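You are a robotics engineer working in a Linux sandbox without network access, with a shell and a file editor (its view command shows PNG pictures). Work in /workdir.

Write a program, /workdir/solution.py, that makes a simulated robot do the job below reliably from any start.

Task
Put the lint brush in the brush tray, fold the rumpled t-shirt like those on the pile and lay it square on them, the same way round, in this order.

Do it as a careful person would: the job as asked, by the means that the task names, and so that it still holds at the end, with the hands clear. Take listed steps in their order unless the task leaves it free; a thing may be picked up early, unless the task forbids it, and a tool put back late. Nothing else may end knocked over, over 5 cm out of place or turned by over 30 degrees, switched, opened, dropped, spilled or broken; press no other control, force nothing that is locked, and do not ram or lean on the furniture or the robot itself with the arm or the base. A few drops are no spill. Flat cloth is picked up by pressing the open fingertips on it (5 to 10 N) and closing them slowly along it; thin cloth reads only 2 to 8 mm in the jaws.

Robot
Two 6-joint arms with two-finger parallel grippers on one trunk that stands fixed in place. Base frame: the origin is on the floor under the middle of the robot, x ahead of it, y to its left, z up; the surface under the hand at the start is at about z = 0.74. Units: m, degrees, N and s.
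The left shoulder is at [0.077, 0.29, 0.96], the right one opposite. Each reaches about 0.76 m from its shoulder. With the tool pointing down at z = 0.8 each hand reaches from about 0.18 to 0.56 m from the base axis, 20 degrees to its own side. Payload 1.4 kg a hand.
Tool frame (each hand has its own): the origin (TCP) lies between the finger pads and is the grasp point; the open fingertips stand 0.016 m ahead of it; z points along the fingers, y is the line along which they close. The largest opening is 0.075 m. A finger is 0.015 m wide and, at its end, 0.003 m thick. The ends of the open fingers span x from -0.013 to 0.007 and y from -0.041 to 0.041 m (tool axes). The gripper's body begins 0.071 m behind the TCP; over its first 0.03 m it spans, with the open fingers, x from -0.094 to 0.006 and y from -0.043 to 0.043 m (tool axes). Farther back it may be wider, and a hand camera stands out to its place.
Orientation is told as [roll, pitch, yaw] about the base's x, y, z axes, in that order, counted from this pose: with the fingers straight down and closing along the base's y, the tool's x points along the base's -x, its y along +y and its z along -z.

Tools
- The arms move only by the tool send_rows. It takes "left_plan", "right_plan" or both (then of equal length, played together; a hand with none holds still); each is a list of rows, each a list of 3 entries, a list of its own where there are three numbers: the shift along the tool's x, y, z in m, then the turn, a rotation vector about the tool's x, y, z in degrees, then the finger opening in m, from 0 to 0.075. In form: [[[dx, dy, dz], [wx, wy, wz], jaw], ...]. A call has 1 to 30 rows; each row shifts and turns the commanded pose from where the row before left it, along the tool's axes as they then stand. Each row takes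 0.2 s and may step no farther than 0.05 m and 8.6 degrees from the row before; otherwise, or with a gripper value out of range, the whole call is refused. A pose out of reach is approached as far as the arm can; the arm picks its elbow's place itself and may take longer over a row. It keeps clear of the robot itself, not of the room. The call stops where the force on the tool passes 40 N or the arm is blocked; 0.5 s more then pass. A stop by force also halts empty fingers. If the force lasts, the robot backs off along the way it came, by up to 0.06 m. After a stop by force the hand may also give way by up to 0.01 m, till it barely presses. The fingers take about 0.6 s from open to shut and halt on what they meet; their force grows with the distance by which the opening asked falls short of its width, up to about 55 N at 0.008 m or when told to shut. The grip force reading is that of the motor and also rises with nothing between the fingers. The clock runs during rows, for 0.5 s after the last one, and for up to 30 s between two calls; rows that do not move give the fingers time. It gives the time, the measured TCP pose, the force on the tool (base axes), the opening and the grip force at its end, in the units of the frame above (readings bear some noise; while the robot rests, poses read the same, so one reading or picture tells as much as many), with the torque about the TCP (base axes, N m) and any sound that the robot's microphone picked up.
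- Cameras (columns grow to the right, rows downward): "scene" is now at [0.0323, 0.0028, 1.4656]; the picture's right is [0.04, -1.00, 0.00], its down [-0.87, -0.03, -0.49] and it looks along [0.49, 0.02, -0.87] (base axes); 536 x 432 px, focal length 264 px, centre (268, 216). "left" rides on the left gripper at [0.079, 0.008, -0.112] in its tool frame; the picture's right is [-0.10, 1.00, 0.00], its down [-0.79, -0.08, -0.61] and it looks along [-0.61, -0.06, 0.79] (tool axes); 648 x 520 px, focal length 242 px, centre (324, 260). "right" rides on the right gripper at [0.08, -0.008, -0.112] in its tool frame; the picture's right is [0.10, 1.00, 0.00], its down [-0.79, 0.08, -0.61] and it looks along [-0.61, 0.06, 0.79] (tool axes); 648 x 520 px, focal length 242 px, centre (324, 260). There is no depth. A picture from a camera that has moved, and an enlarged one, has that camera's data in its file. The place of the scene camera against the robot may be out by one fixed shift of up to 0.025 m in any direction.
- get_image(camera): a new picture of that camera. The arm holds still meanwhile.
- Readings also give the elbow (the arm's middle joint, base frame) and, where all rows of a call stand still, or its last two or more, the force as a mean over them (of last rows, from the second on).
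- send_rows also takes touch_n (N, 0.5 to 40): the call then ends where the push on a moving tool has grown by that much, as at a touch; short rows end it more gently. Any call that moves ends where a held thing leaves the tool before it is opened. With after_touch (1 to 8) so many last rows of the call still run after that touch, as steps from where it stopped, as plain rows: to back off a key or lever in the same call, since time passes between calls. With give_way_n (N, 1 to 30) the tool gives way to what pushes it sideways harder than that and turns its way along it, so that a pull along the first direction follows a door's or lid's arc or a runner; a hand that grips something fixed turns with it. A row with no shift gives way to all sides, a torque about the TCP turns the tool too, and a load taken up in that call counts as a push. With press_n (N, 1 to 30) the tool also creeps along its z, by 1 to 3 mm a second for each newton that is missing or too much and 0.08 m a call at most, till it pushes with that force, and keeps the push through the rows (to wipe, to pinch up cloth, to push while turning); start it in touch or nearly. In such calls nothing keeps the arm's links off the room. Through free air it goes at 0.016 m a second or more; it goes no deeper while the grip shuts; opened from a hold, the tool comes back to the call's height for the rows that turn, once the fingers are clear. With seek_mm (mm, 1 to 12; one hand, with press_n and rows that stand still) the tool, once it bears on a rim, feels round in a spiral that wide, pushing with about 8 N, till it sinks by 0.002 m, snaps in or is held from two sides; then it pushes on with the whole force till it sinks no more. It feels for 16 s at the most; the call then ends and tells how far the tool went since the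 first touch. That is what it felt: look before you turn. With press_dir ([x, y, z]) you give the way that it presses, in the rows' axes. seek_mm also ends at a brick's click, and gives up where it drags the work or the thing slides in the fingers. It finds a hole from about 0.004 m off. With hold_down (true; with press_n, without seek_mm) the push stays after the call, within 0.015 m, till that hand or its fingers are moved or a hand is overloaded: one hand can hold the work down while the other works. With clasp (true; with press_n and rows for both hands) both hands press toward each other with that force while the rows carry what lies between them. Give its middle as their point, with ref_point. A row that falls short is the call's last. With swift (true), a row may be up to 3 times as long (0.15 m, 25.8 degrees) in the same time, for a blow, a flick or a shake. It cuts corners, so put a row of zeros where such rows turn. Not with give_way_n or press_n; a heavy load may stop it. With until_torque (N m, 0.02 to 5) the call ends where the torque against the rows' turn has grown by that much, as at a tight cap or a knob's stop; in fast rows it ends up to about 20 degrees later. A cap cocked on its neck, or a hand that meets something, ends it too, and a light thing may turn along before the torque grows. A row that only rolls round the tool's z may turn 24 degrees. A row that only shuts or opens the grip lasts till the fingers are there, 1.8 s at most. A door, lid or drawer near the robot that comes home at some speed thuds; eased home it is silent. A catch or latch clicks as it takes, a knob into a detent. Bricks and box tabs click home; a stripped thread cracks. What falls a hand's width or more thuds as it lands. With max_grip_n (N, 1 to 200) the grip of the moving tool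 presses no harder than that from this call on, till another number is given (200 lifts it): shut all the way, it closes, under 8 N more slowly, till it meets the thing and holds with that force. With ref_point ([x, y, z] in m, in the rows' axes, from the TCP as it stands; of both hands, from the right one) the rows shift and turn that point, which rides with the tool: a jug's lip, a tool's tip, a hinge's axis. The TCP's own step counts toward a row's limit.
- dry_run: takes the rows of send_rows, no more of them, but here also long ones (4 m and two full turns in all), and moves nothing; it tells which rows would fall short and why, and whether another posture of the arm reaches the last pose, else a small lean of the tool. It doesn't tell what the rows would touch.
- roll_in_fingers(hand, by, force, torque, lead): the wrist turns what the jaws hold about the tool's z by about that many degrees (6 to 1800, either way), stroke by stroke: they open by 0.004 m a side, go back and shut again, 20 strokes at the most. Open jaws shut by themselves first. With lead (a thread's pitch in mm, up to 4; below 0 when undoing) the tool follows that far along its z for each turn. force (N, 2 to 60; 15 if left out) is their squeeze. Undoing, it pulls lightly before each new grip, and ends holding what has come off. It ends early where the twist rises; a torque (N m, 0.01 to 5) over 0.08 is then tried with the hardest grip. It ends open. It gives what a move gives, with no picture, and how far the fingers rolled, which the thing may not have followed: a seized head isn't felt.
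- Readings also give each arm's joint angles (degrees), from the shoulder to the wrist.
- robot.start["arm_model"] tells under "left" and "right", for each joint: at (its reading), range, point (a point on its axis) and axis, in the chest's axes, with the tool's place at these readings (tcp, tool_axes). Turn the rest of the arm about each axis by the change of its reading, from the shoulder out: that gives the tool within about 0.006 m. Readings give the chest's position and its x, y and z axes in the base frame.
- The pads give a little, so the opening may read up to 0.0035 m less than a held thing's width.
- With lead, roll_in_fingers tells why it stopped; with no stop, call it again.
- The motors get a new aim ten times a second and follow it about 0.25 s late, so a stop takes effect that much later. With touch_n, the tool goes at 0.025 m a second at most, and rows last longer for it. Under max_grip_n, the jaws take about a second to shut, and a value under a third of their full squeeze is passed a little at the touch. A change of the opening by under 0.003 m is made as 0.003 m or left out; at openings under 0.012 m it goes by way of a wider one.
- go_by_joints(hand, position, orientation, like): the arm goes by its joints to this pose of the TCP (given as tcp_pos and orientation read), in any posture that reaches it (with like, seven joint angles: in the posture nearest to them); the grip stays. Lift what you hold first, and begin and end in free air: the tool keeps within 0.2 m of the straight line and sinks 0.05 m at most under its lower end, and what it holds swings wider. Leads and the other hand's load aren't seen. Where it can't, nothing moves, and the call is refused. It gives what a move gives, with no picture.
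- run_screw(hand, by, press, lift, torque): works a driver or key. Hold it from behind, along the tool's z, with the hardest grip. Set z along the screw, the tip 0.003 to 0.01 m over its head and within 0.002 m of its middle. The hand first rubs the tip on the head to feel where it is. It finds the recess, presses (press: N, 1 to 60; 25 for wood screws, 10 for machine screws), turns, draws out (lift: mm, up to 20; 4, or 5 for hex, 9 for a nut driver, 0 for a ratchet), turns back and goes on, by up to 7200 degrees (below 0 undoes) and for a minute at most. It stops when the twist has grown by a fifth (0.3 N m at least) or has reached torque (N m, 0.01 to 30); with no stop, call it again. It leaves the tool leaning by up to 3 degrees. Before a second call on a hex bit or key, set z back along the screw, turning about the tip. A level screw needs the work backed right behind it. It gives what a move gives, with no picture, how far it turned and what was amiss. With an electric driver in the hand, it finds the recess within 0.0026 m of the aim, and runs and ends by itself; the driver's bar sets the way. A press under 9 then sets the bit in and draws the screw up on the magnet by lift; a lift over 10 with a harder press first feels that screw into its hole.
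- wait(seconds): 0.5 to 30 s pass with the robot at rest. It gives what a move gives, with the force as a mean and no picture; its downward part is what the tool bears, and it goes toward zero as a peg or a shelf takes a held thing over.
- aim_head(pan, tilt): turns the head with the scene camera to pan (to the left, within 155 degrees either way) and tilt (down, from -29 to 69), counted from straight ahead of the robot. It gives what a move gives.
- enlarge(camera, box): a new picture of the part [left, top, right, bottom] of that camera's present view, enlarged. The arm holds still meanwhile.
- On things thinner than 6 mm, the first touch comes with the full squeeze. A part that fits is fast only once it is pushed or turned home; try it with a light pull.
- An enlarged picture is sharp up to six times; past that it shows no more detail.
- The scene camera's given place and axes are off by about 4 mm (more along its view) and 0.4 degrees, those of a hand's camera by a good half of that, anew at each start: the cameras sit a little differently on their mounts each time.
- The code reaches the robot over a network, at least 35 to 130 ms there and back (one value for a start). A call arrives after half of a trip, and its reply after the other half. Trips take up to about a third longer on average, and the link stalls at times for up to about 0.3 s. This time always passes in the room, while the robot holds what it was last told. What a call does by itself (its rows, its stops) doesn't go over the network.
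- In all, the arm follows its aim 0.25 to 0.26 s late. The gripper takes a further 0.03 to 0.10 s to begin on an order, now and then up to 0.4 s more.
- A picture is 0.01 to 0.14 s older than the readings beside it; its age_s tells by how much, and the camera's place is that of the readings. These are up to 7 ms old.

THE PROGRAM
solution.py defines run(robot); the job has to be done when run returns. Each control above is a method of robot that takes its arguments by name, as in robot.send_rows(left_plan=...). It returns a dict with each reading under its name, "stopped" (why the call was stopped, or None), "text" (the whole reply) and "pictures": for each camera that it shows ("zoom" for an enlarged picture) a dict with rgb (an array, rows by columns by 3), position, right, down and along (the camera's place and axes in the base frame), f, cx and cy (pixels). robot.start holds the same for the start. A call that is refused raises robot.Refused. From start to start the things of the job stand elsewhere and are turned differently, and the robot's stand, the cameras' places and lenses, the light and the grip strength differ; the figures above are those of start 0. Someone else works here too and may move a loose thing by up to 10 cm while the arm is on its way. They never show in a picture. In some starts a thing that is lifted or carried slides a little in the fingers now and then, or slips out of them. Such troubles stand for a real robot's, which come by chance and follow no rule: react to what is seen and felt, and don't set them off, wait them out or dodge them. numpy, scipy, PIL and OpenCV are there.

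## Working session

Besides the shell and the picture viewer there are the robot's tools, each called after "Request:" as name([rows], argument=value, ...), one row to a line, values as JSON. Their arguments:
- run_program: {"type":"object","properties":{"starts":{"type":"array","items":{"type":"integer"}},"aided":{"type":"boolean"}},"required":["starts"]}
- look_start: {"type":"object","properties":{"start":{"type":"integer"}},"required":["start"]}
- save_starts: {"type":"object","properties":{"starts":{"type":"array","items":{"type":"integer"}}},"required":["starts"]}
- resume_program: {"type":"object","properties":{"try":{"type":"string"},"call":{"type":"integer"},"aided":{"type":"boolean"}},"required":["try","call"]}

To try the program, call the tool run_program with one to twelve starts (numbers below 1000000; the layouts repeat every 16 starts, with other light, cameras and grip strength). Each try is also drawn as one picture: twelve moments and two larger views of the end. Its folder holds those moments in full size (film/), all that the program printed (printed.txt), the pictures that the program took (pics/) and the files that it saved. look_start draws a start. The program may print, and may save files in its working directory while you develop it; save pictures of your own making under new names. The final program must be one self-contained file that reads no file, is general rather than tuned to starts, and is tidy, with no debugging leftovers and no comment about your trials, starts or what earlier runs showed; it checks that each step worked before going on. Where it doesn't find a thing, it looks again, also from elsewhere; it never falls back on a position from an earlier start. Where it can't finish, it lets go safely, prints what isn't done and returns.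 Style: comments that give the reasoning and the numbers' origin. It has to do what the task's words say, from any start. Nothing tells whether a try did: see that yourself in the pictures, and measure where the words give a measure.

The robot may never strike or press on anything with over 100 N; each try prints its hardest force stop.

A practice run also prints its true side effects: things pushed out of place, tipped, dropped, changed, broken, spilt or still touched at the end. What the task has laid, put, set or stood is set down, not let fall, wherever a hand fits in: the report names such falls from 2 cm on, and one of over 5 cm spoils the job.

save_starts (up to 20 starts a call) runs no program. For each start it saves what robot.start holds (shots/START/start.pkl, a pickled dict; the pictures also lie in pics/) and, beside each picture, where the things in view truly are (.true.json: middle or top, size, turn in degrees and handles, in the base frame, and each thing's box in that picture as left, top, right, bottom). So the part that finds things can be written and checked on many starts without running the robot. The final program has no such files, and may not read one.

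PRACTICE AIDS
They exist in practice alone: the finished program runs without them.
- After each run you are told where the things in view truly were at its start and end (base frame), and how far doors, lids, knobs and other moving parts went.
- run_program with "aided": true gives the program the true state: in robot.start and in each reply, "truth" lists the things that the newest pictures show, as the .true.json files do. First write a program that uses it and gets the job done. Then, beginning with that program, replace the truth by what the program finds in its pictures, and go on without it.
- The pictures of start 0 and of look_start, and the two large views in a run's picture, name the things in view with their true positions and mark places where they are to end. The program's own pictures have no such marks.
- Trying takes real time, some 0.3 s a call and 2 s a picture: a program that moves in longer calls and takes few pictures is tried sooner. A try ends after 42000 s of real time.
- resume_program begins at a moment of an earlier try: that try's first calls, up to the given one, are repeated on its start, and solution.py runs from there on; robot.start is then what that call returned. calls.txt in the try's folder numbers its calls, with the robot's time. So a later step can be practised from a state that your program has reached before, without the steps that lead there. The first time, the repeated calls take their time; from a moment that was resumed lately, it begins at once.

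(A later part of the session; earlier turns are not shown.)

```bash
cd /workdir; ls dev; wc -l dev/*.py; cat solution.py; cat dev/core.py
```

```text
__pycache__
base.py
brush.py
clear.py
cloth.py
core.py
dbg.py
fake.py
kin.py
lays.py
m.py
mont.py
motion.py
old
planD.py
probe2.pkl
probe_data.pkl
shape.py
sights.py
sim.py
sp.py
st.py
stage.py
t1.py
top.py
v.py
zs.py
   79 dev/base.py
  155 dev/brush.py
   27 dev/clear.py
  267 dev/cloth.py
  249 dev/core.py
   34 dev/dbg.py
   34 dev/fake.py
   46 dev/kin.py
   11 dev/lays.py
    5 dev/m.py
   17 dev/mont.py
  202 dev/motion.py
   81 dev/planD.py
  130 dev/shape.py
   38 dev/sights.py
   33 dev/sim.py
   14 dev/sp.py
   18 dev/st.py
   16 dev/stage.py
   18 dev/t1.py
   23 dev/top.py
   10 dev/v.py
    6 dev/zs.py
 1513 total
import sys;sys.path.insert(0,'/workdir/dev')
from planD import *
import dbg,traceback
def run(robot):
    n=dbg.which(robot)%6;robot=dbg.Spy(robot);b=Body(robot);b.face_table();b.park()
    try:
        stow_brush(b);dbg.state(b,'brush')
        pile=Pile(b.look());b.pile=pile
        spread(b,pile);dbg.state(b,'down')
        turn_over(b,pile);dbg.state(b,'up')
        line=hang(b,pile)
        lay_strip(b,line,**[dict(),dict(bulge=.07),dict(out=.66),dict(low=-.015,bulge=.07),dict(out=.66,bulge=.07),dict(low=.01,bulge=0)][n]);dbg.state(b,'strip')
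        fold_onto_pile(b,pile);dbg.state(b,'done')
    except Exception as e: print(repr(e),traceback.format_exc().split('\n')[-6:-3]);b.give_up_hold()
    b.look();b.look((.16,.62,-.6,-.2))
import cv2
import numpy as np
from scipy.spatial.transform import Rotation

HANDS = ("left", "right")
TABLE = 0.74
TIP = 0.016
DOWN = np.diag([-1.0, 1.0, -1.0])
UP = np.array([0.0, 0.0, 1.0])


class Trouble(Exception):
    pass


def unit(v):
    v = np.asarray(v, float)
    return v / np.linalg.norm(v)


def heading(deg):
    return np.array([np.cos(np.radians(deg)), np.sin(np.radians(deg))])


def bearing(v):
    return float(np.degrees(np.arctan2(v[1], v[0])))


def wrap(deg, period=360.0):
    return (deg + period / 2) % period - period / 2


def at(xy, z):
    return np.array([xy[0], xy[1], z], float)


def spin(rotvec):
    return cv2.Rodrigues(np.asarray(rotvec, float))[0]


def tilt(lean, toward):
    """The turn that swings downward fingers by so many degrees toward a bearing."""
    dx, dy = heading(toward)
    return spin(np.radians(lean) * np.array([dy, -dx, 0.0]))


def attitude(yaw, lean=0.0, toward=0.0):
    """Fingers down, turned by yaw, then leaned so that they point toward a bearing."""
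    return tilt(lean, toward) @ spin(np.radians(yaw) * UP) @ DOWN


class Reach:
    """Closed-form joint angles of one arm, with its sizes taken from the robot's arm model."""

    def __init__(self, model, chest):
        point = np.array(model["point"]) + chest
        axes = np.array(model["tool_axes"]).T
        self.base = point[0, :2]
        self.shoulder = np.array([np.linalg.norm(point[1, :2] - self.base), point[1, 2]])
        self.upper = np.linalg.norm(point[3] - point[1])
        self.fore = np.linalg.norm(point[4] - point[3])
        wrist = point[6] + axes[:, 2] * ((point[5] - point[6]) @ axes[:, 2])
        self.neck = np.linalg.norm(wrist - point[4])
        self.tool = axes.T @ (np.array(model["tcp"]) + chest - wrist)
        self.limit = np.array(model["range"])[4:]
        self.bend0 = model["at"][4] - wrap(self._slope(point[4] - point[3]) - self._slope(wrist - point[4], point[4] - point[3]))

    @staticmethod
    def _slope(v, outward=None):
        outward = unit((v if outward is None else outward)[:2])
        return bearing([v[:2] @ outward, v[2]])

    def solve(self, p, R):
        """Stretch left in the arm (m) and the three wrist angles."""
        wrist = p - R @ self.tool
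        out = at(unit(wrist[:2] - self.base), 0)
        side = np.cross(UP, out)
        z = R[:, 2]
        u = unit([z @ out, z[2]])
        v = np.array([np.linalg.norm(wrist[:2] - self.base), wrist[2]]) - self.neck * u - self.shoulder
        d = np.linalg.norm(v)
        cos = (d * d + self.fore ** 2 - self.upper ** 2) / (2 * d * self.fore)
        fore = bearing(v) - np.degrees(np.arccos(np.clip(cos, -1, 1)))
        bend = wrap(fore - bearing(u) + self.bend0)
        swing = 90 + np.degrees(np.arcsin(np.clip(z @ side, -1, 1)))
        axis5 = -u[1] * out + u[0] * UP
        roll = np.degrees(np.arctan2(axis5 @ R[:, 1], -axis5 @ R[:, 0]))
        return self.upper + self.fore - d, np.array([bend, swing, roll]), d

    def slack(self, tip, R):
        """Stretch left in the arm with the fingertips at this pose; below zero it is out of reach."""
        slack, q, d = self.solve(tip - TIP * R[:, 2], R)
        inside = d > 0.13 and np.all(q > self.limit[:, 0] + 4) and np.all(q < self.limit[:, 1] - 4)
        return slack if inside else -1.0

    def toward(self, p):
        return bearing(p[:2] - self.base)

    def leaned(self, tip, R, lean):
        return tilt(lean, self.toward(tip)) @ R

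    def lean(self, tip, R):
        """Least outward lean that reaches the pose with stretch to spare, else the best one."""
        spare = np.clip(0.012 + 0.3 * (tip[2] - 0.82), 0.012, 0.045)
        best = -1.0, 0
        for lean in range(0, 121, 3):
            slack = self.slack(tip, self.leaned(tip, R, lean))
            if slack >= spare:
                return lean
            if slack > best[0] + 0.001:
                best = slack, lean
        return best[1]


# The hand as balls (x, y, z from the fingertips, radius): its camera, the gripper's body and the two ends of its rail.
HAND = np.array([[0.088, 0, -0.137, 0.026], [-0.018, 0, -0.066, 0.056], [-0.077, 0.03, -0.078, 0.033], [-0.077, -0.03, -0.078, 0.033]])
PLATFORM = np.array([0.152, 0.87])


def room(tip, R):
    """How far the hand stays from the platform that the arms stand on."""
    gap = np.maximum((tip + HAND[:, :3] @ R.T)[:, ::2] - PLATFORM, 0)
    return np.min(np.linalg.norm(gap, axis=1) - HAND[:, 3])


def project(pic, points):
    d = np.asarray(points, float) - pic["position"]
    depth = d @ pic["along"]
    return np.stack([pic["cx"] + pic["f"] * (d @ pic["right"]) / depth,
                     pic["cy"] + pic["f"] * (d @ pic["down"]) / depth], -1)


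class Plan:
    """The scene picture redrawn as seen from straight above, for things at height z."""
    CELL = 0.002

    def __init__(self, pic, z, area):
        self.pic, self.z, self.area = pic, z, area
        x0, x1, y0, y1 = area
        self.origin = np.array([x1, y1])
        rows, cols = np.mgrid[:round((x1 - x0) / self.CELL), :round((y1 - y0) / self.CELL)]
        self.xy = self.origin - self.CELL * np.stack([rows, cols], -1)
        uv = project(pic, np.dstack([self.xy, np.full(rows.shape, z)])).astype(np.float32) - 0.5
        h, w = pic["rgb"].shape[:2]
        self.seen = (uv[..., 0] >= 0) & (uv[..., 0] <= w - 1) & (uv[..., 1] >= 0) & (uv[..., 1] <= h - 1)
        self.rgb = cv2.remap(np.ascontiguousarray(pic["rgb"]), uv[..., 0], uv[..., 1], cv2.INTER_LINEAR)
        rgb = cv2.GaussianBlur(self.rgb.astype(np.float32), (0, 0), 0.8) + 4
        grey = rgb.mean(-1)
        table = np.median(rgb[self.seen & (grey >= np.percentile(grey[self.seen], 70))], axis=0)
        r, g, b = np.moveaxis(np.log(rgb / table), -1, 0)
        self.light = np.exp((r + g + b) / 3)
        self.blueness = b - r
        self.redness = r - (g + b) / 2
        self.blue = self.seen & (b - r > 0.28) & (b - g > 0.03)
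        self.red = self.seen & (self.redness > 0.55)

    def cell(self, xy):
        return (self.origin - np.asarray(xy)[..., :2]) / self.CELL

    def lift(self, xy, z):
        """Where a point drawn at xy really is if it lies at height z."""
        eye = np.asarray(self.pic["position"])
        return eye[:2] + (np.asarray(xy) - eye[:2]) * (eye[2] - z) / (eye[2] - self.z)


def disc(radius):
    n = 2 * round(radius / Plan.CELL) + 1
    return cv2.getStructuringElement(cv2.MORPH_ELLIPSE, (n, n))


def opened(mask, radius):
    return cv2.morphologyEx(mask.astype(np.uint8), cv2.MORPH_OPEN, disc(radius)) > 0


def closed(mask, radius):
    return cv2.morphologyEx(mask.astype(np.uint8), cv2.MORPH_CLOSE, disc(radius)) > 0


def grown(mask, radius):
    return cv2.dilate(mask.astype(np.uint8), disc(radius)) > 0


def blobs(mask, least):
    n, labels, stats, _ = cv2.connectedComponentsWithStats(mask.astype(np.uint8))
    order = np.argsort(-stats[1:, cv2.CC_STAT_AREA]) + 1
    return [labels == i for i in order if stats[i, cv2.CC_STAT_AREA] * Plan.CELL ** 2 >= least]


def filled(mask):
    contours, _ = cv2.findContours(mask.astype(np.uint8), cv2.RETR_EXTERNAL, cv2.CHAIN_APPROX_NONE)
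    return cv2.drawContours(np.zeros(mask.shape, np.uint8), contours, -1, 1, -1) > 0


def box_of(points):
    """Middle, bearing of the long side, length and width of the tightest rectangle."""
    middle, (a, b), angle = cv2.minAreaRect((points * 1000).astype(np.float32))
    if a < b:
        a, b, angle = b, a, angle + 90
    return np.array(middle) / 1000, wrap(angle, 180), a / 1000, b / 1000


BRUSH_TOP = 0.025
PAD_LENGTH = 0.091
PAD_TO_MIDDLE = 0.044


def find_pad(plan):
    """Middle, bearing and length of the brush's red pad, as drawn in the plan."""
    for pad in blobs(opened(plan.red, 0.004), 0.0008):
        centre, yaw, length, width = box_of(plan.xy[pad])
        if 0.06 < length < 0.16 and width < 0.085:
            return centre, yaw, length
    return None


def find_brush(plan):
    """Middle of the brush and the bearing from its handle to its head."""
    dark = plan.seen & (plan.light < 0.3) & ~plan.blue & ~plan.red
    pad = find_pad(plan)
    if pad:
        centre, yaw = plan.lift(pad[0], TABLE + BRUSH_TOP), pad[1]
        rel = plan.lift(plan.xy[dark], TABLE + BRUSH_TOP / 2) - centre
        along, beside = rel @ heading(yaw), np.abs(rel @ heading(yaw + 90))
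        handle = along[(np.abs(along) > 0.06) & (np.abs(along) < 0.14) & (beside < 0.018)]
        if len(handle) > 60:
            yaw = wrap(yaw + 180) if np.median(handle) > 0 else yaw
            return centre - PAD_TO_MIDDLE * heading(yaw), yaw
    # Pad down or on its side the brush is a dark bar, wider at the head.
    for blob in blobs(opened(closed(dark | plan.red, 0.004), 0.005), 0.003):
        points = plan.lift(plan.xy[blob], TABLE + BRUSH_TOP / 2)
        middle, yaw, length, width = box_of(points)
        if 0.16 < length < 0.23 and 0.025 < width < 0.075:
            return middle, yaw if (points.mean(0) - middle) @ heading(yaw) > 0 else wrap(yaw + 180)
    return None


TRAY_RIM = 0.024


def find_tray(plan):
    """Middle, bearing, length and width of the shallow grey tray."""
    around = cv2.GaussianBlur(cv2.dilate(cv2.medianBlur(plan.light, 5), np.ones((71, 71), np.uint8)), (0, 0), 10)
    dull = plan.seen & (plan.light < 0.72 * around) & ~grown(plan.blue, 0.004)
    for blob in blobs(opened(filled(closed(dull, 0.004)), 0.012), 0.015):
        middle, yaw, length, width = box_of(plan.lift(plan.xy[blob], TABLE + TRAY_RIM / 2))
        full = blob.sum() * Plan.CELL ** 2 / (length * width)
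        if 0.2 < length < 0.34 and 0.08 < width < 0.18 and full > 0.8 and abs(np.median(plan.redness[blob])) < 0.4:
            return middle, yaw, length, width
    return None
```

```bash
cd /workdir; cat dev/motion.py
```

```text
from core import *

OPEN = 0.075
WORK = (0.18, 0.94, -0.66, 0.49)
LEFTMOST = 0.457


class Grip:
    """A pinch astride an edge: one finger lands on the table, the other on the cloth."""

    def __init__(self, edge, inward, yaw, deep=0.012, opening=0.052, dip=0, lean=0):
        self.edge, self.inward, self.xy = edge, inward, edge + deep * inward
        self.yaw, self.opening, self.dip, self.lean = yaw, opening, dip, lean

    def spot(self, shift, R):
        """Where the hand goes and how wide it opens: next to the wall or the platform it stays back and opens wider."""
        xy = self.xy + shift
        if xy[1] + self.opening / 2 > LEFTMOST:
            return np.array([xy[0], LEFTMOST - self.opening / 2]), self.opening
        while room(at(xy, TABLE - 0.015), R) < 0.009:
            xy = xy + [0.001, 0]
        return xy, min(self.opening + 2 * max((xy - self.xy - shift) @ self.inward, 0), OPEN)


class Body:
    """The robot, moved by fingertip poses in the base frame."""

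    def __init__(self, robot):
        self.robot = robot
        self.now = robot.start
        self.reach = {h: Reach(robot.start["arm_model"][h], robot.start["chest position"]) for h in HANDS}
        self.aim = {h: self.pose(h) for h in HANDS}
        self.jaw = {h: min(OPEN, self.width(h)) for h in HANDS}
        self.shifts = [np.zeros(2)]

    def pose(self, hand):
        R = Rotation.from_euler("xyz", self.now[hand + "_orientation"], degrees=True).as_matrix() @ DOWN
        return np.array(self.now[hand + "_tcp_pos"]) + TIP * R[:, 2], R

    def offset(self):
        """What the hands' cameras have found so far of the scene camera's error."""
        return np.median(self.shifts, axis=0)

    def width(self, hand):
        return self.now[hand + "_width"]

    def play(self, tracks, **options):
        count = len(next(iter(tracks.values())))
        for first in range(0, count, 30):
            plans = {}
            for hand, track in tracks.items():
                p, R = self.aim[hand]
                rows = []
                for p2, R2, jaw in track[first:first + 30]:
                    shift = R.T @ (p2 - p - TIP * (R2[:, 2] - R[:, 2]))
                    turn = Rotation.from_matrix(R.T @ R2).as_rotvec(degrees=True)
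                    rows.append([shift.tolist(), turn.tolist(), float(np.clip(jaw, 0, OPEN))])
                    p, R = p2, R2
                plans[hand + "_plan"] = rows
            self.now = self.robot.send_rows(**plans, **options)
            short = any("out of reach" in key for key in self.now)
            for hand, track in tracks.items():
                p, R, self.jaw[hand] = track[first:first + 30][-1]
                self.aim[hand] = self.pose(hand) if self.now["stopped"] or short else (p, R)
            if self.now["stopped"] or short:
                return False
        return True

    def tracks(self, ways, step):
        """Rows through each hand's waypoints (position, attitude, jaw; None keeps the value)."""
        last = {h: (*self.aim[h], self.jaw[h]) for h in ways}
        tracks = {h: [] for h in ways}
        for k in range(len(next(iter(ways.values())))):
            goal = {h: [old if new is None else new for new, old in zip(ways[h][k], last[h])] for h in ways}
            spins = {h: Rotation.from_matrix(last[h][1].T @ goal[h][1]).as_rotvec() for h in ways}
            size = step[k] if isinstance(step, list) else step
            n = max(max(np.linalg.norm(goal[h][0] - last[h][0]) / size, np.degrees(np.linalg.norm(spins[h])) / 8.4) for h in ways)
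            n = max(1, int(np.ceil(n - 1e-6)))
            for h in ways:
                p, R, jaw = last[h]
                tracks[h] += [(p + (goal[h][0] - p) * s, R @ spin(spins[h] * s), jaw + (goal[h][2] - jaw) * s)
                              for s in np.arange(1, n + 1) / n]
                last[h] = tracks[h][-1]
        return tracks

    def go(self, ways, step=0.045, rest=0, **options):
        """Move through waypoints, leaning the fingers outward wherever the reach asks for it."""
        tracks = self.tracks({h: way if isinstance(way, list) else [way] for h, way in ways.items()}, step)
        for h, track in tracks.items():
            reach = self.reach[h]
            leans = np.array([reach.lean(p, R) for p, R, _ in track])
            rows = np.arange(len(track))
            leans = (leans - 5 * np.abs(rows[:, None] - rows)).max(1)
            tracks[h] = [(p, reach.leaned(p, R, lean), jaw) for (p, R, jaw), lean in zip(track, leans)]
        return self.play({h: track + track[-1:] * rest for h, track in self.tracks(tracks, 0.047).items()}, **options)

    def must(self, ways, **how):
        if not self.go(ways, **how):
            raise Trouble(self.now["stopped"] or "a pose was out of reach")

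    def settle(self, goals, within=0.003, tries=3):
        """The soft joints stop short of the aim; shift the aim by what is missing."""
        for _ in range(tries):
            miss = {h: goal - self.pose(h)[0] for h, goal in goals.items()}
            miss = {h: m for h, m in miss.items() if np.abs(m).max() >= within}
            if not miss or not self.play({h: [(self.aim[h][0] + np.clip(0.8 * m, -0.015, 0.015), self.aim[h][1], self.jaw[h])] for h, m in miss.items()}):
                break

    def jaws(self, hands, openings, **options):
        return self.play({h: [(*self.aim[h], jaw) for jaw in openings] for h in hands}, **options)

    def park(self, hands=HANDS):
        homes = {"left": (np.array([0.2, 0.33, 1.005]), attitude(0, 15), OPEN),
                 "right": (np.array([0.18, -0.48, 0.985]), attitude(-50, 10, -50), OPEN)}
        self.go({h: [(homes[h][0] + [0.1, 0, -0.02], *homes[h][1:]), homes[h]] for h in hands})

    def give_up_hold(self):
        """Lower whatever is still held, let go and draw both hands back."""
        holding = [h for h in HANDS if self.jaw[h] < 0.005 and self.width(h) > 0.001]
        if holding:
            self.go({h: (at(np.maximum(self.aim[h][0][:2], [0.27, -1]), TABLE + 0.012), None, None) for h in holding}, step=0.02)
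        self.jaws(HANDS, [0.045])
        low = [h for h in HANDS if self.aim[h][0][2] < 0.9]
        if low:
            self.go({h: (at(np.maximum(self.aim[h][0][:2], [0.27, -1]), 0.91), None, None) for h in low})
        for h in sorted(HANDS, key=lambda h: abs(self.aim[h][0][1] - self.reach[h].base[1])):
            self.park([h])

    def face_table(self):
        self.now = self.robot.aim_head(pan=-3, tilt=57)
        self.view = self.robot.get_image(camera="scene")["pictures"]["scene"]

    def look(self, area=WORK):
        """Plan of the table from an enlarged scene picture that just covers it."""
        corners = [(x, y, TABLE) for x in area[:2] for y in area[2:]]
        uv = project(self.view, corners)
        h, w = self.view["rgb"].shape[:2]
        box = np.r_[np.clip(uv.min(0) - 4, 0, [w, h]), np.clip(uv.max(0) + 4, 0, [w, h])]
        pic = self.robot.enlarge(camera="scene", box=[int(v) for v in box])["pictures"]["zoom"]
        return Plan(dict(pic, position=pic["position"] + np.array([0.004, 0.001, -0.013])), TABLE + 0.005, area)

    def glance(self, hand, xy, z=TABLE + 0.005, size=0.12):
        pic = self.robot.get_image(camera=hand)["pictures"][hand]
        return Plan(pic, z, (xy[0] - size, xy[0] + size, xy[1] - size, xy[1] + size))

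    def level(self, hand, xy, grip, surface=TABLE):
        """An attitude that reaches the spot and leans only about the closing line, but for the outer finger's dip."""
        reach = self.reach[hand]
        outward = 1 if abs(wrap(grip.yaw - reach.toward(xy))) < 90 else -1
        options = [tilt(grip.dip, bearing(grip.inward)) @ attitude(grip.yaw, outward * lean, grip.yaw) for lean in sorted(range(grip.lean or -30, 57, 2), key=abs)]
        score = [min(reach.slack(at(xy, surface + 0.05), R) - 0.014, reach.slack(at(xy, surface), R) - 0.008,
                     room(at(xy, surface - 0.015), R) - 0.012, 0) for R in options]
        return options[int(np.argmax(score))]

    def hover(self, grips, z=TABLE + 0.045):
        """Bring the hands over their spots, well clear of the platform that the arms stand on."""
        ways = {}
        for h, (xy, R, opening) in grips.items():
            p = self.aim[h][0]
            ways[h] = [(np.array([max(p[0], 0.3, xy[0] - 0.05), p[1], min(p[2], 0.95)]), None, opening),
                       (np.array([max(xy[0] - 0.01, 0.25), xy[1] + 0.13 * (self.reach[h].base[1] - xy[1]), z + 0.05]), R, None), (at(xy, z), R, None)]
        self.must(ways)

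    def pinch(self, spots, surface=TABLE, force=6, openings={}):
        """Press the hovering, open fingertips on the cloth and close them. Returns the hands that got nothing."""
        above = {}
        for h, xy in spots.items():
            R = self.aim[h][1]
            above[h] = at(xy - 0.025 * R[:2, 2], surface + 0.022 + abs(R[2, 1]) * self.jaw[h] / 2)
        self.play(self.tracks({h: [(above[h] + self.aim[h][0] - self.pose(h)[0], None, openings.get(h))] for h in spots}, 0.03))
        self.settle(above, tries=2)
        self.play(self.tracks({h: [(self.aim[h][0] - 0.024 * UP, None, None)] for h in spots}, 0.013))
        pressed = self.press_shut(list(spots), surface, force)
        return [h for h in spots if not pressed or not 0.001 < self.width(h) < 0.025]

    def press_shut(self, hands, surface, force, lift=0.07):
        """Press the open fingertips down, close them slowly and lift."""
        down = unit(sum(-self.aim[h][1][2] for h in hands))
        shut = [0, 0, 0, 0, 0.3, 0.55, 0.8, 1, 1, 1]
        pressed = self.play({h: [(self.aim[h][0] - 0.0002 * (i + 1) * UP, self.aim[h][1], 0 if s == 1 else self.jaw[h] + s / 0.8 * (0.014 - self.jaw[h]))
                                 for i, s in enumerate(shut)] for h in hands}, press_n=force, press_dir=down.tolist(), max_grip_n=35)
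        touch = {h: self.pose(h)[0][2] for h in hands}
        self.play(self.tracks({h: [(self.aim[h][0] + lift * UP, None, 0)] for h in hands}, 0.035))
        low = [h for h in hands if self.pose(h)[0][2] < touch[h] + 0.012]
        if low:
            self.play({h: [(self.aim[h][0] + 0.03 * UP, self.aim[h][1], 0)] for h in low})
        for h in hands:
            p, R = self.aim[h]
            crept = R @ down
            self.aim[h] = p + crept * (self.pose(h)[0][2] + 0.003 - p[2]) / crept[2], R
        return pressed

    def release(self, sweeps, opening=0.025):
        """Open, brush the edge that stood in the jaws flat by the given sweep, and draw back."""
        ways = {}
        for h, sweep in sweeps.items():
            p, R = self.aim[h]
            away = unit(UP - R[:, 2])
            swept = p + at(sweep, 0.002)
            ways[h] = [(p + 0.0005 * UP, R, opening), (p + 0.001 * UP, R, opening), (swept, R, opening),
                       (swept + 0.04 * away, R, opening), (swept + 0.09 * away, R, opening)]
        self.go(ways, step=[0.02, 0.02, 0.012, 0.02, 0.045])
```

```bash
cd /workdir; cat dev/shape.py
```

```text
from brush import *

PILE_TOP = TABLE + 0.04
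X, Y = np.array([1.0, 0.0]), np.array([0.0, 1.0])


def outline(plan, mask):
    contours, _ = cv2.findContours(mask.astype(np.uint8), cv2.RETR_EXTERNAL, cv2.CHAIN_APPROX_NONE)
    c = max(contours, key=len)[:, 0]
    return plan.xy[c[:, 1], c[:, 0]]


def find_pile(plan):
    parts = blobs(opened(filled(plan.blue), 0.008), 0.04)
    def fullness(blob):
        _, _, a, b = box_of(plan.xy[blob])
        return blob.sum() * Plan.CELL ** 2 / (a * b)
    return max(parts, key=fullness)


def shirt_mask(plan, pile):
    return filled(blobs(opened(closed(plan.blue, 0.002) & ~grown(pile, 0.006), 0.004), 0.02)[0])


def find_collar(edge, toward):
    """The two collar points: ends of the hull's side that spans the neck hollow."""
    hull = np.sort(cv2.convexHull(np.round(edge * 1000).astype(np.int32), returnPoints=False)[:, 0])
    centre = edge.mean(0)
    best = None
    for i, j in zip(hull, np.roll(hull, -1)):
        a, b = edge[i], edge[j]
        span = np.linalg.norm(b - a)
        if not 0.12 < span < 0.21:
            continue
        out = unit([b[1] - a[1], a[0] - b[0]])
        out *= np.sign(out @ (a - centre))
        between = edge[i:j] if i < j else np.r_[edge[i:], edge[:j]]
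        depth = ((a - between) @ out).max()
        if 0.008 < depth < 0.05 and out @ toward > 0.7 and (best is None or out @ toward > best[0]):
            best = out @ toward, a, b, out
    return best and best[1:]


def ends_of_line(plan, mask, point, direction):
    s = np.arange(-0.8, 0.8, 0.001)
    pts = point + s[:, None] * direction
    rc = np.round(plan.cell(pts)).astype(int)
    ok = (rc >= 0).all(1) & (rc < mask.shape).all(1)
    inside = pts[ok][mask[rc[ok, 0], rc[ok, 1]]]
    return inside[0], inside[-1]


def fit_line(points):
    vx, vy, x, y = cv2.fitLine(points.astype(np.float32) * 1000, cv2.DIST_HUBER, 2, 0.01, 0.01)[:, 0]
    return np.array([x, y]) / 1000, np.array([vx, vy], float)


def walk(edge, start, end):
    """The outline from one of its points to another, the short way round."""
    n = len(edge)
    step = 1 if (end - start) % n < n / 2 else -1
    return edge[(start + step * np.arange((step * (end - start)) % n + 1)) % n]


def peaks(edge, reach=12):
    """How far each point of the outline stands out from the chord between its neighbours."""
    before, after = np.roll(edge, reach, 0), np.roll(edge, -reach, 0)
    chord = after - before
    normal = np.c_[chord[:, 1], -chord[:, 0]] / np.maximum(np.linalg.norm(chord, axis=1), 1e-6)[:, None]
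    normal *= np.sign(np.sum(normal * (edge - edge.mean(0))))
    return np.sum((edge - before) * normal, 1)


def side_line(plan, mask, ys, end):
    point, axis = fit_line(np.array([ends_of_line(plan, mask, y * Y, X)[end] for y in ys]))
    return point, axis * np.sign(axis[1])


class FarSide:
    """The far side of a shirt that lies across the table with its hem at the left."""

    def __init__(self, plan, mask):
        self.edge = edge = outline(plan, mask)
        self.corner = edge[np.argmax(edge @ [0.8, 1])]
        self.point, self.axis = side_line(plan, mask, self.corner[1] - np.linspace(0.04, 0.32, 25), 1)
        self.across = np.array([self.axis[1], -self.axis[0]])
        inward, up = (self.point - edge) @ self.across, (self.corner - edge) @ self.axis
        tip = int(np.argmax(0.5 * up - inward))
        sharp = peaks(edge)
        collar = int(np.argmax(np.where((inward > 0.11) & (inward < 0.23) & (up > 0.5), sharp + 0.1 * up - 0.02 * inward, -1)))
        self.top = walk(edge, collar, tip)
        self.tip, self.collar = edge[tip], edge[collar]
        self.sharp, self.inward, self.length = sharp[collar], inward[collar], up[collar]

    def shoulder(self, inward):
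        """The point of the shoulder's edge that lies so far inside the side seam."""
        return self.top[np.argmin(np.abs((self.point - self.top) @ self.across - inward))]


def sight(plan, near, pile, guess):
    """The shift that carries the scene camera's plan onto a hand camera's plan of the same cloth."""
    rgb = cv2.GaussianBlur(near.rgb.astype(np.float32), (0, 0), 0.8) + 4
    colour, grey = np.log(rgb[..., 2] / rgb[..., 0]), rgb.mean(-1)
    table = near.seen & (near.xy[..., 0] - guess[0] > 0.18)
    cloth = colour > np.mean(np.percentile(colour[table], [6, 94]))
    finger = ~cloth & (grey < 0.42 * np.percentile(grey[table & ~cloth], 90))
    middle = near.xy.mean((0, 1))
    weight = np.exp(-0.5 * np.sum((near.xy - middle) ** 2, -1) / 0.06 ** 2) * ~grown(opened(finger, 0.002) | ~table, 0.004)
    for z in (TABLE, PILE_TOP):
        weight *= ~pile.covers(near.lift(near.xy, z) - guess, 0.012)
    n = 20
    row, col = np.round(plan.cell(near.origin - guess)).astype(int)
    pad = 200
    known = np.pad(plan.blue, pad)[pad + row - n:pad + row + cloth.shape[0] + n, pad + col - n:pad + col + cloth.shape[1] + n]
    wrong = cv2.matchTemplate(known.astype(np.float32), (weight * (1 - 2 * cloth)).astype(np.float32), cv2.TM_CCORR) + np.sum(weight * cloth)
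    shifts = near.origin - plan.origin + Plan.CELL * (np.moveaxis(np.mgrid[-n:n + 1, -n:n + 1], 0, -1) + [row, col])
    cost = wrong * Plan.CELL ** 2 + 0.4 * np.sum((shifts - guess) ** 2, -1)
    best = np.unravel_index(np.argmin(cost), cost.shape)
    return shifts[best], wrong[best] / weight.sum()


class Pile:
    def __init__(self, plan):
        self.mask = find_pile(plan)
        self.edge = plan.lift(outline(plan, self.mask), PILE_TOP - 0.008)
        self.middle, self.yaw, self.length, self.width = box_of(self.edge)

    def covers(self, xy, margin=0.0):
        rel = xy - self.middle
        return (np.abs(rel @ heading(self.yaw)) < self.length / 2 + margin) & (np.abs(rel @ heading(self.yaw + 90)) < self.width / 2 + margin)
```

```bash
cd /workdir; cat dev/cloth.py
```

```text
from shape import *

LENGTH, BODY, WIDTH = 0.677, 0.5, 0.286
FLAP = (BODY - WIDTH) / 2


def take(body, plan, pile, grips, surface=TABLE, force=6):
    """Each hand checks its spot with its own camera, then pinches."""
    todo, spots, openings = list(grips), {}, {}
    for attempt in range(3):
        over = {}
        for h in todo:
            R = body.level(h, np.maximum(grips[h].xy + body.offset(), [0.235, -1]), grips[h], surface)
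            xy, opening = grips[h].spot(body.offset(), R)
            over[h] = xy, R, opening
        if attempt:
            body.must({h: (at(xy, surface + 0.05), R, opening) for h, (xy, R, opening) in over.items()})
        else:
            body.hover(over, surface + 0.05)
        for h in todo:
            shift, wrong = sight(plan, body.glance(h, over[h][0], plan.z), pile, body.offset())
            body.robot.log('sight', h, grips[h].xy.round(3), shift.round(3), round(wrong, 3))
            if not attempt and wrong < 0.04 and over[h][1][2, 2] < -0.93:
                body.shifts.append(shift)
            if wrong > 0.08:
                shift = body.offset()
            spots[h], openings[h] = grips[h].spot(shift, over[h][1])
        todo = body.pinch({h: spots[h] for h in todo}, surface, force + 2 * attempt, openings)
        if not todo:
            return spots
    raise Trouble("the fingers got no cloth")


class Line:
    """The shirt held along y between both hands, as on a clothes line."""

    def __init__(self, body, span, yaws, left=0.412):
        self.body, self.span, self.yaws, self.left = body, span, yaws, left

    def move(self, path, step=0.04, rest=0, **how):
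        """path: x, z and how much shorter than the taut span the line is there."""
        ways = {h: [] for h in HANDS}
        for x, z, ease in path:
            pitch = np.clip(220 * (z - 0.95), 0, 75) - np.clip(200 * (0.34 - x), 0, 20)
            for h, y in (("left", self.left), ("right", self.left - self.span + ease)):
                ways[h].append((np.array([x, y, z]), tilt(pitch, 0) @ attitude(self.yaws[h]), None))
        self.last = path[-1]
        self.body.must(ways, step=step, rest=rest, **how)

    def measured(self):
        return self.body.pose("left")[0][1] - self.body.pose("right")[0][1]

    def tighten(self, lag):
        """Draw the hands apart till the cloth holds them back by this much more than the joints' friction does."""
        free = self.span - self.measured()
        for _ in range(7):
            self.span += 0.02
            self.move([self.last], step=0.02, rest=1)
            held = self.span - self.measured() - free
            self.body.robot.log('span', round(self.span, 3), round(free, 3), round(held, 3))
            if held > lag - 0.004:
                break
        self.span += lag - held


def lay(body, line, lag=0.018, near=0.252, out=0.7, mid=0.63, top=1.32):
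    line.move([(0.52, top - 0.05, 0.03), (0.52, top, 0)], rest=1)
    line.tighten(lag)
    body.robot.get_image(camera="scene")
    line.move([(0.5, top + 0.01, 0), (out, top - 0.02, 0), (mid, 1.13, 0.005), (near + 0.09, 0.85, lag), (near, 0.785, lag + 0.015), (near, 0.752, lag + 0.02)],
              step=[0.02, 0.047, 0.047, 0.04, 0.03, 0.02])
    body.release({"left": 0.008 * Y, "right": -0.008 * Y})
    body.park()


def spread(body, pile, from_tip=0.19, inset=0.012, hem_in=0.06, band_yaw=125, **how):
    plan = body.look()
    plan = Plan(plan.pic, TABLE + 0.025, plan.area)
    mask = shirt_mask(plan, pile.mask)
    edge = outline(plan, mask)
    tip = edge[np.argmax(edge @ [0.6, 1])]
    shoulder = ends_of_line(plan, mask, tip - from_tip * Y, X)[1] - inset * X
    for attempt in range(3):
        spot = shoulder + body.offset() - 0.015 * attempt * X
        R = attitude(band_yaw)
        body.hover({"right": (spot, R, 0.055)}, TABLE + 0.06)
        body.glance("right", spot)
        if not body.pinch({"right": spot}, force=4):
            break
    else:
        raise Trouble("the fingers got no cloth")
    body.must({"right": [(at(shoulder + [0.02, 0.0], 0.83), None, None), (np.array([0.6, -0.13, 0.87]), attitude(band_yaw * 0.8), None)]})
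    plan = body.look()
    mask = shirt_mask(plan, pile.mask)
    edge = outline(plan, mask)
    corner = edge[np.argmax(edge @ [-1, 1])]
    hem = ends_of_line(plan, mask, corner - hem_in * Y, X)[0]
    take(body, plan, pile, {"left": Grip(hem, X, 50, 0.008, 0.05, dip=3)})
    line = Line(body, 0.55, {"left": -20, "right": -75 if band_yaw < 60 else 10})
    body.must({"left": (np.array([0.38, 0.3, 0.95]), attitude(15), None), "right": (np.array([0.56, -0.14, 0.97]), attitude(line.yaws["right"]), None)})
    lay(body, line, **how)


def turn_over(body, pile, right_yaw=15, line_yaws=(-20, 50), **how):
    plan = body.look()
    mask = shirt_mask(plan, pile.mask)
    side = FarSide(plan, mask)
    if side.sharp > 0.009 and 0.13 < side.inward < 0.225:
        shoulder = side.top[np.argmin(np.abs(np.linalg.norm(side.top - side.collar, axis=1) - 0.084))]
    else:
        shoulder = side.shoulder(0.09)
    hem = ends_of_line(plan, mask, side.corner - 0.088 * side.across, side.axis)[1]
    turned = bearing(side.across)
    body.robot.log('turn', 'area', round(mask.sum() * Plan.CELL ** 2, 4), side.collar, *np.round([side.sharp, side.inward, side.length, turned], 3), hem, shoulder)
    take(body, plan, pile, {"left": Grip(hem, -side.axis, min(turned, 0) - 14, dip=3), "right": Grip(shoulder, side.axis, turned + right_yaw, 0.009, 0.046)})
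    line = Line(body, min(np.linalg.norm(hem - shoulder) - 0.045, 0.6), dict(zip(HANDS, line_yaws)))
    line.move([(0.53, 0.93, 0.01)])
    lay(body, line, **how)


def arch(start, end, tuck, bulge=0.25, count=8):
    """Path of a folded edge: it hangs straight down from the fingers while the cloth peels off and settles."""
    half = np.linalg.norm(end - start) / 2 + tuck
    path = []
    for t in np.linspace(-1, 1, count + 1)[1:]:
        q = np.array([t, 1 - abs(t)])
        q += bulge * (unit(q) - q)
        path.append(at((start + end) / 2 + q[0] * (end - start) / 2, TABLE + 0.01 + 0.005 * (t + 1) + 0.92 * half * q[1]))
    return path


def fold_far(body, pile, width=0.28, bulge=0.25, slack=0.002):
    plan = body.look()
    mask = shirt_mask(plan, pile.mask)
    edge = outline(plan, mask)
    low, high = np.percentile(edge[:, 1], [1, 99])
    point, axis = side_line(plan, mask, np.linspace(low + 0.06, high - 0.05, 25), 0)
    across = np.array([axis[1], -axis[0]])
    collar = find_collar(edge, -axis)
    corner, tip = (edge[np.argmax(edge @ d)] for d in (across + axis, across - 0.5 * axis))
    top = walk(edge, int(np.argmax(edge @ (across - 0.5 * axis))), int(np.argmax(edge @ -axis)))
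    top = top[np.linalg.norm(top - tip, axis=1) > 0.022]
    top = top[top[:, 0] < 0.69]
    body.robot.log('far', point.round(3), round(bearing(axis), 1), 'collar', collar and [round((c - point) @ across, 3) for c in collar[:2]], 'corner', corner, 'tip', tip, top[0])
    grips = {"left": Grip(corner - 0.016 * across, -axis, 5, 0.008, 0.045), "right": Grip(top[0], axis, 22, 0.006, 0.04)}
    spots = take(body, plan, pile, grips)
    ways, sweeps = {}, {}
    for h, out in (("left", axis), ("right", -axis)):
        beyond = (grips[h].xy - point) @ across - width - 0.004
        end = spots[h] - 2 * beyond * across - slack * out
        ways[h] = [(p, tilt(15 * (1 - k / 3.5), 0) @ attitude(grips[h].yaw * (1 - k / 7)), None) for k, p in enumerate(arch(spots[h], end, 0, bulge))]
        sweeps[h] = -0.015 * across
    body.must({h: way[1:] for h, way in ways.items()}, step=0.025)
    body.release(sweeps)
    body.park()


def strip_of(plan, mask):
    edge = outline(plan, mask)
    low, high = np.percentile(edge[:, 1], [1, 99])
    ys = np.linspace(low + 0.05, high - 0.04, 25)
    (near, a), (far, b) = side_line(plan, mask, ys, 0), side_line(plan, mask, ys, 1)
    axis = unit(a + b)
    return edge, (near, a), (far, b), axis, np.array([axis[1], -axis[0]])


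def pleat(body, pile, grip_y=0.24, hem_y=0.135):
    """Draw the hem into the right hand's reach; the slack goes into a loose pleat."""
    plan = body.look()
    mask = shirt_mask(plan, pile.mask)
    edge, near, far, axis, across = strip_of(plan, mask)
    sides = ends_of_line(plan, mask, near[0] + (grip_y - near[0][1]) * near[1], across)
    middle = (sides[0] + sides[1]) / 2
    collar, hem = ends_of_line(plan, mask, middle, axis)
    body.robot.log('strip', round(bearing(near[1]), 1), round(bearing(far[1]), 1), round((far[0] - near[0]) @ across, 3), collar, hem)
    grips = {"left": Grip(sides[1], -across, bearing(across) - 90, dip=5), "right": Grip(sides[0] - 0.07 * near[1], across, bearing(across) + 90, dip=5, lean=26)}
    spots = take(body, plan, pile, grips)
    draw = hem[1] - hem_y
    turns = {h: body.aim[h][1] for h in HANDS}
    body.must({h: [(at(spots[h] - part * draw * axis, z), turns[h], None) for part, z in ((0.15, 0.815), (0.4, 0.84), (0.75, 0.83), (1, 0.79), (1, 0.775))] for h in HANDS}, step=0.03)
    body.release({"left": 0.008 * across, "right": -0.008 * across})
    body.park()
    return collar, axis, (hem - collar) @ axis


def fold_hem(body, pile, strip, short=0.033, inside=0.038, pull=0.07):
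    collar, axis, length = strip
    across = np.array([axis[1], -axis[0]])
    plan = body.look()
    mask = shirt_mask(plan, pile.mask)
    edge = outline(plan, mask)
    corners = {h: edge[np.argmax(edge @ (axis + sign * 0.7 * across))] for h, sign in (("left", 1), ("right", -1))}
    along = unit(corners["left"] - corners["right"])
    inward = np.array([along[1], -along[0]])
    ends = {h: ends_of_line(plan, mask, corners[h] + sign * inside * along, -inward)[1] for h, sign in (("left", -1), ("right", 1))}
    body.robot.log('hem', corners, ends)
    spots = take(body, plan, pile, {"right": Grip(ends["right"], inward, bearing(along), 0.014, 0.055, dip=3)})
    body.must({"right": (None, tilt(42, 90) @ tilt(8, 180) @ attitude(25), None)})
    spots.update(take(body, plan, pile, {"left": Grip(ends["left"], inward, bearing(along) - 10, 0.014, 0.055, dip=4)}))
    span = np.linalg.norm(spots["left"] - spots["right"]) + 0.002
    base = collar + body.offset()

    def go(stops, step, move=body.must, **how):
        move({h: [(at(base + up * axis + sign * span / 2 * across, z), tilt(lean, 90) @ tilt(back, 180) @ attitude(35) if h == "right" else attitude(-30, 25, -90), None)
                       for up, z, lean, back in stops] for h, sign in (("left", 1), ("right", -1))}, step=step, **how)

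    land = short + 0.036
    half = (length - short) / 2
    fold = short + half
    go([(fold + 0.01, 0.87, 42, 8), (fold + 0.04, 1.0, 45, 0), (fold + 0.05, TABLE + half + pull, 50, 0)], 0.035, body.go)
    body.robot.get_image(camera="scene")
    go([(fold + 0.015, TABLE + half - 0.01, 45, 0), (fold - 0.45 * half, TABLE + 0.7 * half, 30, 0), (land + 0.03, TABLE + 0.1, 10, 8), (land, TABLE + 0.055, 5, 10), (land, TABLE + 0.025, 5, 10)], [0.03, 0.035, 0.035, 0.025, 0.02])
    body.release({h: -0.025 * axis for h in HANDS})
    body.park()


def stack(body, pile, below=0.048):
    plan = body.look()
    plan = Plan(plan.pic, TABLE + 0.008, plan.area)
    mask = shirt_mask(plan, pile.mask)
    edge, near, far, axis, across = strip_of(plan, mask)
    shoulder = ends_of_line(plan, mask, near[0] + 0.02 * across, axis)[0]
    side = ends_of_line(plan, mask, shoulder + below * axis, across)[0]
    top = ends_of_line(plan, mask, far[0] - 0.035 * across, axis)[0]
    grips = {"left": Grip(side, across, bearing(across) - 85, 0.014, 0.056, dip=6), "right": Grip(top, axis, bearing(across) + 5, 0.027, 0.075, dip=6)}
    body.robot.log('packet', round(bearing(axis), 1), round((far[0] - near[0]) @ across, 3), round(np.ptp(edge @ axis), 3), side, top)
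    spots = take(body, plan, pile, {"left": grips["left"]})
    body.must({"left": (None, tilt(42, -90) @ attitude(-80), None)})
    spots.update(take(body, plan, pile, {"right": grips["right"]}))
    # Where the gripped points belong: the packet turned over and laid on the pile, middle on middle.
    middle = (edge @ across).mean() * across + ((edge @ axis).max() + (edge @ axis).min()) / 2 * axis
    ahead = heading(wrap(pile.yaw, 180))
    left = np.array([-ahead[1], ahead[0]])
    goals = {h: pile.middle + body.offset() - ((g.xy - middle) @ axis) * ahead - ((g.xy - middle) @ across) * left for h, g in grips.items()}
    hang = (edge @ axis).max() - np.mean([g.xy @ axis for g in grips.values()])
    carry(body, spots, goals, hang, ahead)


def carry(body, spots, goals, hang, ahead):
    span = np.linalg.norm(spots["right"] - spots["left"]) - 0.004
    mid = (spots["left"] + spots["right"]) / 2
    first = bearing(spots["right"] - spots["left"])
    end = (goals["left"] + goals["right"]) / 2
    last = bearing(goals["right"] - goals["left"])
    body.robot.log('carry', spots, goals, round(hang, 3))

    def go(stops, step, **how):
        ways = {h: [] for h in HANDS}
        for xy, z, turn, left_yaw, right_yaw in stops:
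            ways["left"].append((at(xy - span / 2 * heading(turn), z), tilt(42, -90) @ attitude(left_yaw), None))
            ways["right"].append((at(xy + span / 2 * heading(turn), z), attitude(right_yaw), None))
        body.must(ways, step=step, **how)

    high = PILE_TOP + hang + 0.035
    near = end - (hang - 0.01) * ahead
    go([(mid + [0, 0.03], 0.88, first, -70, 5), (mid + [0, 0.1], 1.03, first, -35, 0), (mid + [0, 0.08], high, first, -10, 0)], 0.035)
    body.robot.get_image(camera="scene")
    go([(np.array([0.33, -0.26]), high, -45, -10, -45), (end * [0, 1] + [0.3, 0], high, last, 0, -85), (near, high, last, 0, -85)], 0.03, rest=2)
    body.robot.get_image(camera="scene")
    body.robot.get_image(camera="right")
    go([(near, high - 0.03, last, 0, -85), (near + 0.04 * ahead, high - 0.07, last, 0, -85), (end - 0.04 * ahead, PILE_TOP + 0.1, last, 5, -85),
        (end, PILE_TOP + 0.06, last, 5, -85), (end, PILE_TOP + 0.03, last, 5, -85)], 0.025)
    body.robot.get_image(camera="scene")
    body.robot.get_image(camera="right")
    body.release({"left": 0.03 * heading(126), "right": 0.04 * ahead}, opening=0.03)
    body.go({"left": (np.array([0.3, 0.0, 0.98]), attitude(-45), None)})
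    body.park()
```

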